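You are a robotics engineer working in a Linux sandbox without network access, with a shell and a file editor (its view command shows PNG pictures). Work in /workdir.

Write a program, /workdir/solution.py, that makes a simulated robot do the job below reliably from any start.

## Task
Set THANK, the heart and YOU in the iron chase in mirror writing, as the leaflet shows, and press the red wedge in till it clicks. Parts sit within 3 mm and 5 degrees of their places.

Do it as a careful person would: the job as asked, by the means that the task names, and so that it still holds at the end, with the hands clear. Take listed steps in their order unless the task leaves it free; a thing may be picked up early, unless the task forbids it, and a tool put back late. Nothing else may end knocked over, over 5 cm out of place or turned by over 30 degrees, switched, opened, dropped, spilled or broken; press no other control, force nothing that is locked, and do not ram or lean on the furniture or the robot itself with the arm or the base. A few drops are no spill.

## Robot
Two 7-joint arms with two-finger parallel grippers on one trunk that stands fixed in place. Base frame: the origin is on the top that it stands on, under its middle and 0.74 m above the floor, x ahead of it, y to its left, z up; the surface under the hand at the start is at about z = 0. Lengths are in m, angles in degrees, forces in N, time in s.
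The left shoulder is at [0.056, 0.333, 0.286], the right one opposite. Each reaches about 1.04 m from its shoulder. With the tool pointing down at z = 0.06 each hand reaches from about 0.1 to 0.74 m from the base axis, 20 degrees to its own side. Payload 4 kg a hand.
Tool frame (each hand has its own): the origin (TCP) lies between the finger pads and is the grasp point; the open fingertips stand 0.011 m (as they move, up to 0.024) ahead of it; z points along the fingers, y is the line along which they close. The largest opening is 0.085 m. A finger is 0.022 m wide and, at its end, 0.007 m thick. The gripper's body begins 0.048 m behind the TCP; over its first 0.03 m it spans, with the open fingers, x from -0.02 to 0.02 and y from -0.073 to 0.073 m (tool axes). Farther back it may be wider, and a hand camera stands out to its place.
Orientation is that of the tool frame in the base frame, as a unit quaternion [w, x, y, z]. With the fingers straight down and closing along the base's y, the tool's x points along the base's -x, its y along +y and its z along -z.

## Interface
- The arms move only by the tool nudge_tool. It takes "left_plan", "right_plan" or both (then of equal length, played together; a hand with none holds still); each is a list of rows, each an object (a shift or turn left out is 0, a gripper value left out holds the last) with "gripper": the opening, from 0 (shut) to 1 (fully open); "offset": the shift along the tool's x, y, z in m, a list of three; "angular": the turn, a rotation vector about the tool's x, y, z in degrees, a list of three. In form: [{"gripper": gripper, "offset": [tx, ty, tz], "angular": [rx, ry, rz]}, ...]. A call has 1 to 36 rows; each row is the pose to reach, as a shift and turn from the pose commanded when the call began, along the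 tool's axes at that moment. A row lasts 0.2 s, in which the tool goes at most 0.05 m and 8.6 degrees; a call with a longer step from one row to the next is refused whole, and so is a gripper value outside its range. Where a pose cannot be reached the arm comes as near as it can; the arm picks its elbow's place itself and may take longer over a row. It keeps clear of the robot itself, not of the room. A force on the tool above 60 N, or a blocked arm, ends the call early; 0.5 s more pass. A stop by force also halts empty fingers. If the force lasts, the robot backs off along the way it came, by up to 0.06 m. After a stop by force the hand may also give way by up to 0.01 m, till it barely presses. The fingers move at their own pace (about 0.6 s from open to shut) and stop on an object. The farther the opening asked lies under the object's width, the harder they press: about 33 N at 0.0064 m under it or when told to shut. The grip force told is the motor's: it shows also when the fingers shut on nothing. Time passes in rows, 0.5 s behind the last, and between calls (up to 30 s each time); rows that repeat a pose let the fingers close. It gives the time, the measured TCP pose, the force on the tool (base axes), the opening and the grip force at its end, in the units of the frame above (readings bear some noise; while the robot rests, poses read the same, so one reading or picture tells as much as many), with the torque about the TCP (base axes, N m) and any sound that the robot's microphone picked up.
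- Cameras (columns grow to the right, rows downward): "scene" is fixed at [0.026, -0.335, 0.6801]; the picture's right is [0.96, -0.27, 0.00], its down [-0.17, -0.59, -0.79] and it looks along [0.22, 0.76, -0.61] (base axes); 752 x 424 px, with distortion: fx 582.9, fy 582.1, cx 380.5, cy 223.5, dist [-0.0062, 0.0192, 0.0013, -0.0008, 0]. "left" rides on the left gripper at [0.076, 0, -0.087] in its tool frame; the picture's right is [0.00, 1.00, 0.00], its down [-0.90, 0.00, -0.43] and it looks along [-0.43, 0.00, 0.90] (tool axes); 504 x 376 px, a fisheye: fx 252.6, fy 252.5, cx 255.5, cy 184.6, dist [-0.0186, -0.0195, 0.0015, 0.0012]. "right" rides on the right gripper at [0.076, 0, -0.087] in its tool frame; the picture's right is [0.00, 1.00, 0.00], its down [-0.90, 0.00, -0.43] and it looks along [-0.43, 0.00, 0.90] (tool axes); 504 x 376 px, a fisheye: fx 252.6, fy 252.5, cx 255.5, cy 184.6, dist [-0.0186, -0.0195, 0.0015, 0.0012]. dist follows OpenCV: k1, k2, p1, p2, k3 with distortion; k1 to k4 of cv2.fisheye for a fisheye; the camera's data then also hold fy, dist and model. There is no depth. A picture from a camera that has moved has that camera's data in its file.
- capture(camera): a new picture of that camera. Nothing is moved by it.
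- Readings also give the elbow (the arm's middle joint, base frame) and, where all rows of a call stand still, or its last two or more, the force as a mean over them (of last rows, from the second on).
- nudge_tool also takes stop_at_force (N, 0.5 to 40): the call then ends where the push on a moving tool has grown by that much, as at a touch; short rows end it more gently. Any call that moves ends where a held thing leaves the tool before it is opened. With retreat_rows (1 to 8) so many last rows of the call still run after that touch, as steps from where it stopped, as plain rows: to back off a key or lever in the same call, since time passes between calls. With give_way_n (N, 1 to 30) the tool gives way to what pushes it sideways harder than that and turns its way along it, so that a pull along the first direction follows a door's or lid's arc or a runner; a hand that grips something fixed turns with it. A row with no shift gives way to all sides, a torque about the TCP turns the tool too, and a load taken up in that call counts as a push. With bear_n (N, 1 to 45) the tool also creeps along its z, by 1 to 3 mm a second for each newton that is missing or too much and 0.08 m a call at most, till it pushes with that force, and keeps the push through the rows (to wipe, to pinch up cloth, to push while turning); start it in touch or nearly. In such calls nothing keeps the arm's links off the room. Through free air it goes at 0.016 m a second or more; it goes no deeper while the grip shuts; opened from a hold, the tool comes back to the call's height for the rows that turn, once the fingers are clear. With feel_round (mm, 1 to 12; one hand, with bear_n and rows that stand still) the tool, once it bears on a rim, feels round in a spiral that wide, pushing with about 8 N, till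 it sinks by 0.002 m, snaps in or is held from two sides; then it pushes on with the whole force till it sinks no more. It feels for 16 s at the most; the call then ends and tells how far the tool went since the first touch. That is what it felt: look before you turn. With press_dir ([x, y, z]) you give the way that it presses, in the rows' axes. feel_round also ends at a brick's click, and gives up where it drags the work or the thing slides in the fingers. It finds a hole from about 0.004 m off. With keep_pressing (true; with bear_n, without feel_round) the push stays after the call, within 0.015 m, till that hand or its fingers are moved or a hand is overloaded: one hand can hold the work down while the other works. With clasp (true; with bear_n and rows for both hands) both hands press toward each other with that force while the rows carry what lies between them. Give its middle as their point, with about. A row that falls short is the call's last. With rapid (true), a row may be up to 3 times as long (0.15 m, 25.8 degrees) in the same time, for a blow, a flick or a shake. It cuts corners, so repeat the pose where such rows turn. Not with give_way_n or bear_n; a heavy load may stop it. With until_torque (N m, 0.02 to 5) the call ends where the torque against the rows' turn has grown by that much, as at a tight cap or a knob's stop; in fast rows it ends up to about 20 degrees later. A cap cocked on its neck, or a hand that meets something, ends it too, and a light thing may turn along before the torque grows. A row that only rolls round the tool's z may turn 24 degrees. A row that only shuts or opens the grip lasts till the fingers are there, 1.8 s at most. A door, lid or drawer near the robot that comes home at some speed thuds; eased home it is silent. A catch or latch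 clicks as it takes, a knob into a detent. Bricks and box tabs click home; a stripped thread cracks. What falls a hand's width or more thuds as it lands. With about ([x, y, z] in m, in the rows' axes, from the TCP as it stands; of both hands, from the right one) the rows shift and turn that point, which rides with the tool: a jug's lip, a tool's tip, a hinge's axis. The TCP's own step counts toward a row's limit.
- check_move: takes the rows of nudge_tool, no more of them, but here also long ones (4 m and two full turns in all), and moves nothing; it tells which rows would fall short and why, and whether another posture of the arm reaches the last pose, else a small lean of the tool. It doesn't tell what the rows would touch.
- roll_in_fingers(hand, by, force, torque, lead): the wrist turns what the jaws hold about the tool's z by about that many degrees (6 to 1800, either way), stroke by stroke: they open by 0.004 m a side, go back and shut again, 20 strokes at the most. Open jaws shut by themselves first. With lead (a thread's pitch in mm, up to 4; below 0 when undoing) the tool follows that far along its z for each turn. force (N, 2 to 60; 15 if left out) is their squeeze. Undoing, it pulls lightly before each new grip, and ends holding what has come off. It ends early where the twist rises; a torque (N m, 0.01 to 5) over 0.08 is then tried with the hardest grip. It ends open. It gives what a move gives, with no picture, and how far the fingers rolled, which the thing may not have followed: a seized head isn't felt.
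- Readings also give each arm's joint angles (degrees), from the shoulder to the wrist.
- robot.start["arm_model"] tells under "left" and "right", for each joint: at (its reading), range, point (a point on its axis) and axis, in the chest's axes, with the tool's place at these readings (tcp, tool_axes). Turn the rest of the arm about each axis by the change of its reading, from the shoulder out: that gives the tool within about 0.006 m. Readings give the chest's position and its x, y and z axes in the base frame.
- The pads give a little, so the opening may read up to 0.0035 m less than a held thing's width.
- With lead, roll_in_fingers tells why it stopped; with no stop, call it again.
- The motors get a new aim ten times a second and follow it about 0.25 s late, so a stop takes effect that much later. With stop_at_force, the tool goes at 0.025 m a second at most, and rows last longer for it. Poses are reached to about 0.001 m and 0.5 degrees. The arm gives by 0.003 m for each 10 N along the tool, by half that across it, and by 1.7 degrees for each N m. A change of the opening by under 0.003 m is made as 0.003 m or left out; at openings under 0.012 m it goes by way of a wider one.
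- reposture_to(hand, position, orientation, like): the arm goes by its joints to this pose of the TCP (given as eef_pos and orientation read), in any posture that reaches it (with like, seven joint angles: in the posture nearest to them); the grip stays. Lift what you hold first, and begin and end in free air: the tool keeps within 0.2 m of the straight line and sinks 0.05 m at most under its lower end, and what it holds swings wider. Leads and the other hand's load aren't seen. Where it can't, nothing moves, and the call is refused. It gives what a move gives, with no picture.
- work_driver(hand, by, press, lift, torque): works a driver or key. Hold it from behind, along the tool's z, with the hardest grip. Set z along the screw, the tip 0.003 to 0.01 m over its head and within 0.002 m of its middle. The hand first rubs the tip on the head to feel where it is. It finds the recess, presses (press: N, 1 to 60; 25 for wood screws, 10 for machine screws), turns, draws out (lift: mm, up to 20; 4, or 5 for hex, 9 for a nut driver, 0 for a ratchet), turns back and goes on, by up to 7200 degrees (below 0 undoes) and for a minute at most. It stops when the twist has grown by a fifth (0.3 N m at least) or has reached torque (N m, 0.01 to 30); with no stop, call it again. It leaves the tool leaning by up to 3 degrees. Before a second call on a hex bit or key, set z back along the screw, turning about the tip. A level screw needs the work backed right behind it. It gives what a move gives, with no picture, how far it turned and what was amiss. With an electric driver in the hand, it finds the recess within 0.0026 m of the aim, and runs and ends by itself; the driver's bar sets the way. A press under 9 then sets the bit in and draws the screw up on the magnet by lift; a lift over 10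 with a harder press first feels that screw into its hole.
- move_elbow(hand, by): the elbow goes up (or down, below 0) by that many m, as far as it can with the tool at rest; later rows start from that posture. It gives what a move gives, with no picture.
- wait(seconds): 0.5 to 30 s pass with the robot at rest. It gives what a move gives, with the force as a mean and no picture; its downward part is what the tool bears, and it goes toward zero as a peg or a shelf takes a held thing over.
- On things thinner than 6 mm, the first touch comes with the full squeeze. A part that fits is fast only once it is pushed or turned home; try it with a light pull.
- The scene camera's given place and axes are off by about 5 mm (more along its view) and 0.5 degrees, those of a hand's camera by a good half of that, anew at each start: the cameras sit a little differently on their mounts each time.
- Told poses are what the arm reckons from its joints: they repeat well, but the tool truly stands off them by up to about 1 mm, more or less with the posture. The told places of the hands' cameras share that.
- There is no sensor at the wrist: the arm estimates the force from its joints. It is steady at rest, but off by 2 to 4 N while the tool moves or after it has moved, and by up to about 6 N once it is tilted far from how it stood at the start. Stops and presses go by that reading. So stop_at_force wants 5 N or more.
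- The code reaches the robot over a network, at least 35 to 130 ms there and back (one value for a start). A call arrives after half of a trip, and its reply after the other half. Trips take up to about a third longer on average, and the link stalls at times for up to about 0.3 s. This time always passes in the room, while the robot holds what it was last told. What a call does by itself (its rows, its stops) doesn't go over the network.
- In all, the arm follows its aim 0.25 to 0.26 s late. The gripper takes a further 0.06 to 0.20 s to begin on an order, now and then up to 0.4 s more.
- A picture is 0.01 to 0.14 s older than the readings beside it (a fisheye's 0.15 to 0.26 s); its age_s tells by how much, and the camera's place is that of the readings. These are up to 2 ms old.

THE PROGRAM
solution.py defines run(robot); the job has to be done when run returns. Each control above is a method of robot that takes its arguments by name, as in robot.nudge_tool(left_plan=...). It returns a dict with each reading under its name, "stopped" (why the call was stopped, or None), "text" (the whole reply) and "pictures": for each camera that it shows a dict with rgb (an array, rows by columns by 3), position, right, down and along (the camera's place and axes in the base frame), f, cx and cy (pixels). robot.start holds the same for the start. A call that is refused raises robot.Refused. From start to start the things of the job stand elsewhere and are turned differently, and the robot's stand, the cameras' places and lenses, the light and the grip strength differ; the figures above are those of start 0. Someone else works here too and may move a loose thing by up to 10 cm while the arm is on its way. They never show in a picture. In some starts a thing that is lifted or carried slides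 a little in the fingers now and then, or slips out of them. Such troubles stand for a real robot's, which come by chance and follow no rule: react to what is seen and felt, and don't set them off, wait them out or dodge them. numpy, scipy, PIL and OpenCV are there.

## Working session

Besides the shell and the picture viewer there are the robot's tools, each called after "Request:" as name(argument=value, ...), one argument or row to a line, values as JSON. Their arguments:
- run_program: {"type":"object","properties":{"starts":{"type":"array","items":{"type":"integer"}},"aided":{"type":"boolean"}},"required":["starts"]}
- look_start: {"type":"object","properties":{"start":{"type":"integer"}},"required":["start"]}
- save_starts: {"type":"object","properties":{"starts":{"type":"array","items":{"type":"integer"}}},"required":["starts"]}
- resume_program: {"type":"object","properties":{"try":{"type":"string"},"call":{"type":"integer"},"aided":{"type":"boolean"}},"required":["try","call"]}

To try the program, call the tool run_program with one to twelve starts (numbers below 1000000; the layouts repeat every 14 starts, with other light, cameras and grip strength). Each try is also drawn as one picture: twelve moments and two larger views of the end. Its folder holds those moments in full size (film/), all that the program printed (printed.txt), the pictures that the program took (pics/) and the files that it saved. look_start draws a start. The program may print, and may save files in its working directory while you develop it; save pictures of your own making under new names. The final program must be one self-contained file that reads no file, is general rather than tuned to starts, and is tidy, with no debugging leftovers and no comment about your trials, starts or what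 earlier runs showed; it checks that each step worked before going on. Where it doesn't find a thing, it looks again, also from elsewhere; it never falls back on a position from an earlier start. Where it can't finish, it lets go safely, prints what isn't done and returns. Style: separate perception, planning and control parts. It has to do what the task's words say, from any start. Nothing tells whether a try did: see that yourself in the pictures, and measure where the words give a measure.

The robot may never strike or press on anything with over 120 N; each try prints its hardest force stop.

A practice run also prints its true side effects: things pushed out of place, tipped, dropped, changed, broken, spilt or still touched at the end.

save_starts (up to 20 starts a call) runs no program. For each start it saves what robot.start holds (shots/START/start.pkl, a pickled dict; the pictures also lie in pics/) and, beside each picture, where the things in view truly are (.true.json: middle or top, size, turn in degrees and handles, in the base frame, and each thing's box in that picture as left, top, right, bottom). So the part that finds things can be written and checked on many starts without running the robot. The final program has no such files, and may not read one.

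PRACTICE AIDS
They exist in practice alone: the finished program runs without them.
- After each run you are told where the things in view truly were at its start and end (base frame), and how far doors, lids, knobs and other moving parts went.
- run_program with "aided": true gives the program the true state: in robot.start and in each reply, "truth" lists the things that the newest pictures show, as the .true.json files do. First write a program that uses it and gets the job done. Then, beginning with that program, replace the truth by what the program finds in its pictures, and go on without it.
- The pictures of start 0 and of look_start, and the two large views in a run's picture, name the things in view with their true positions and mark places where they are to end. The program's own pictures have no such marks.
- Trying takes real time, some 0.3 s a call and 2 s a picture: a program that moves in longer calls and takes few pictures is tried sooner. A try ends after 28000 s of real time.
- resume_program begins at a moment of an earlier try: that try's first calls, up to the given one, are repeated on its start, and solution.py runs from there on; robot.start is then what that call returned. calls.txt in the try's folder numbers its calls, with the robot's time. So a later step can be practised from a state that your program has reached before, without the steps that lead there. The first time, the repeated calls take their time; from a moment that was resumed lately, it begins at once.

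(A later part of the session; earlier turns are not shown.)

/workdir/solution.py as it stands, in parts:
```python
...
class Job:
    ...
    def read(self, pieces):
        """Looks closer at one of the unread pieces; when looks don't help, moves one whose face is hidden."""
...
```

View /workdir/v/miss.png

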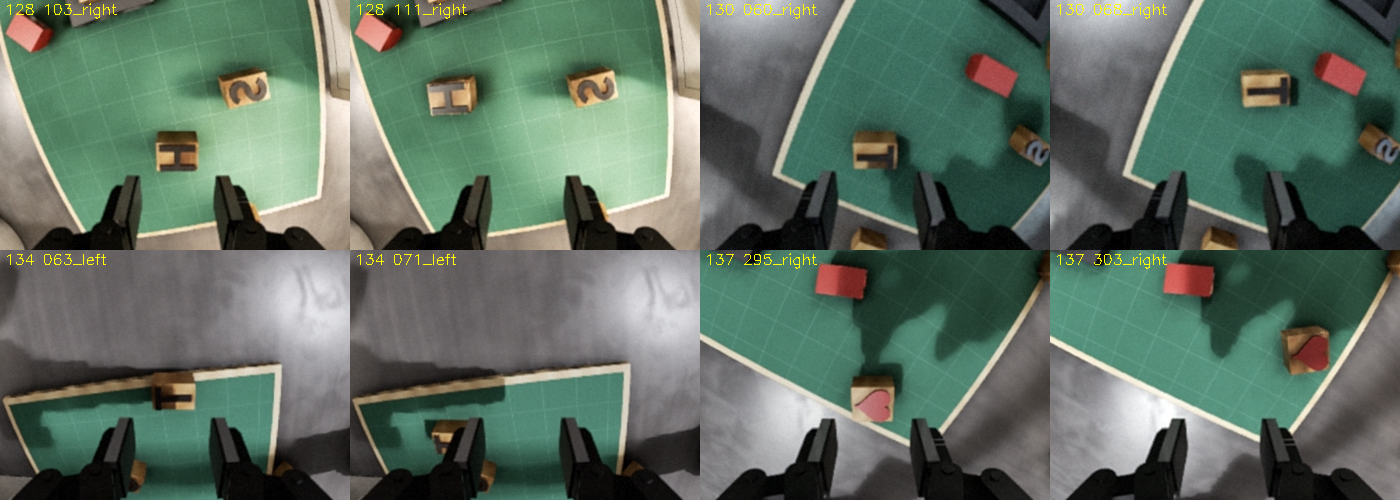

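```bash
cd /workdir; cmp solution.py v/cand_032.py && echo "same file as tried"; cp solution.py v/final_033.py; cp -r src src_033; python3 lint.py; python3 -c "import ast;ast.parse(open('solution.py').read())"; sed -n 1,40p solution.py; grep -n -i -E "\b(trial|start [0-9]|earlier run|debug|bench|truth)\b|open\(|imread|np\.load" solution.py; grep -n "print(" solution.py; ls runs/033_start135/film; pgrep -af memlog
```

```text
same file as tried
undefined set()
unused ['run']
unknown attrs set()
long []
"""Sets THANK, the heart and YOU in the iron chase in mirror writing and locks the line with the wedge.

Lengths are in metres, angles in radians unless a name says degrees, poses are in the robot's base frame.
A piece's own frame has x along the line of type, y towards the head of its letter and z out of its face.
"""
import copy
import itertools
import math
from dataclasses import dataclass, field, replace
from functools import cached_property, lru_cache

import cv2
import numpy as np
from scipy.ndimage import maximum_filter
from scipy.spatial.transform import Rotation

MM = 0.001
DEG = math.pi / 180
UP = np.array([0.0, 0.0, 1.0])

# ======================================================================================================
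# Geometry
# ======================================================================================================


def turn(vector):
    """Rotation matrix of a rotation vector."""
    return cv2.Rodrigues(np.asarray(vector, float))[0]


def turn_vector(matrix):
    return Rotation.from_matrix(matrix).as_rotvec()


def about_z(angle):
    return turn(UP * angle)


def unit(vector):
    return vector / (np.linalg.norm(vector, axis=-1, keepdims=True) + 1e-12)
1777:            print(f"The grasp of {piece.name} missed.")
1962:                print(f"Going on after a mishap: {upset}.")
2149:        print("The line is set and the wedge has clicked in.")
2151:        print(f"Stopped: {trouble}. Not done: {', '.join(job.undone()) or 'the last check'}.")
2155:        print(f"The hand didn't get back to its resting place: {trouble}.")
00_0s.png
01_26s.png
02_57s.png
03_116s.png
04_147s.png
05_189s.png
06_247s.png
07_312s.png
08_391s.png
09_520s.png
10_647s.png
11_769s.png
```

View /workdir/runs/033_start135/film.png

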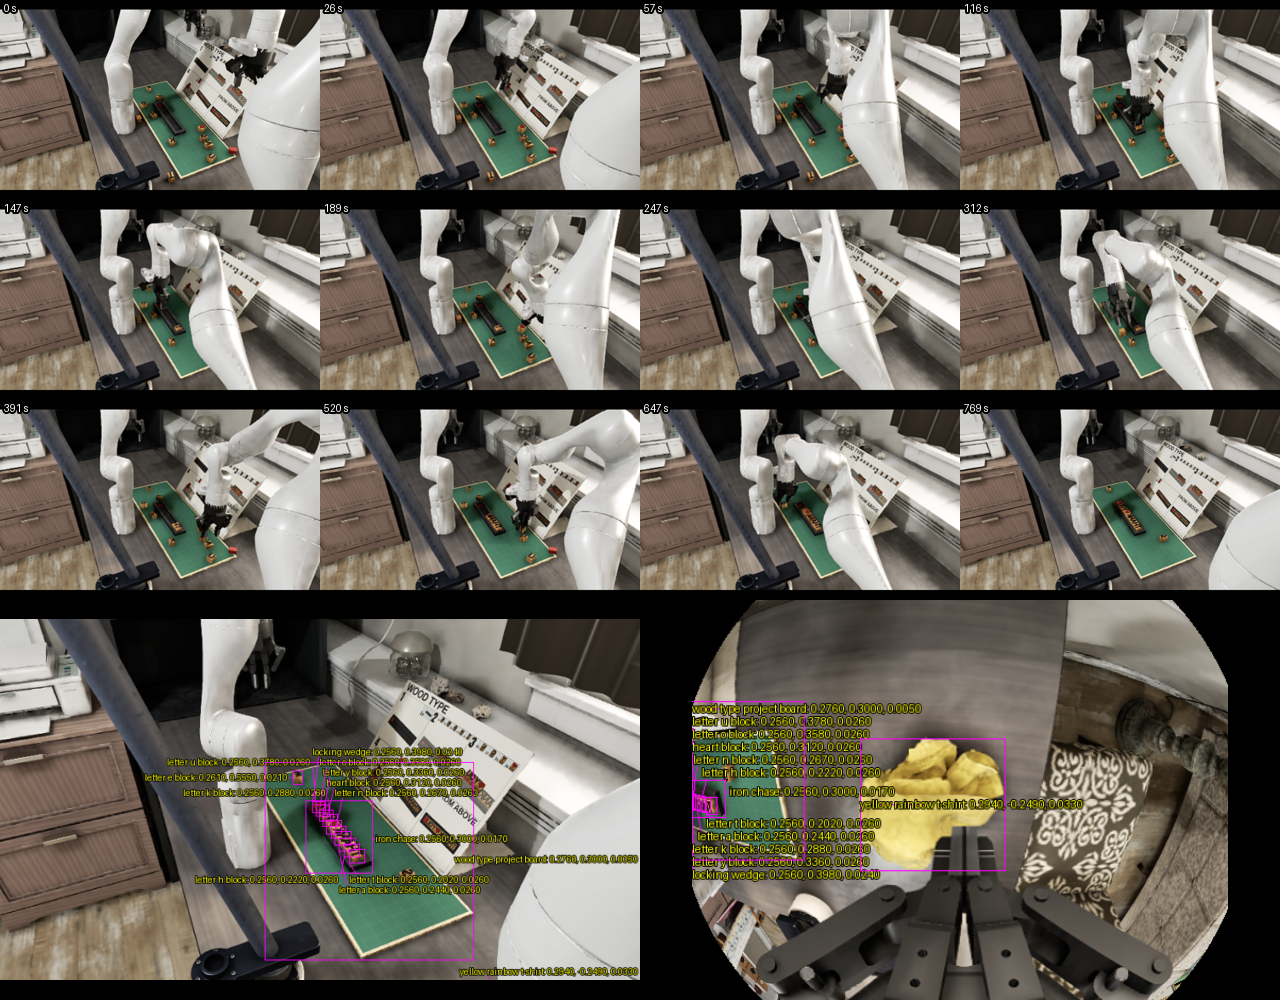

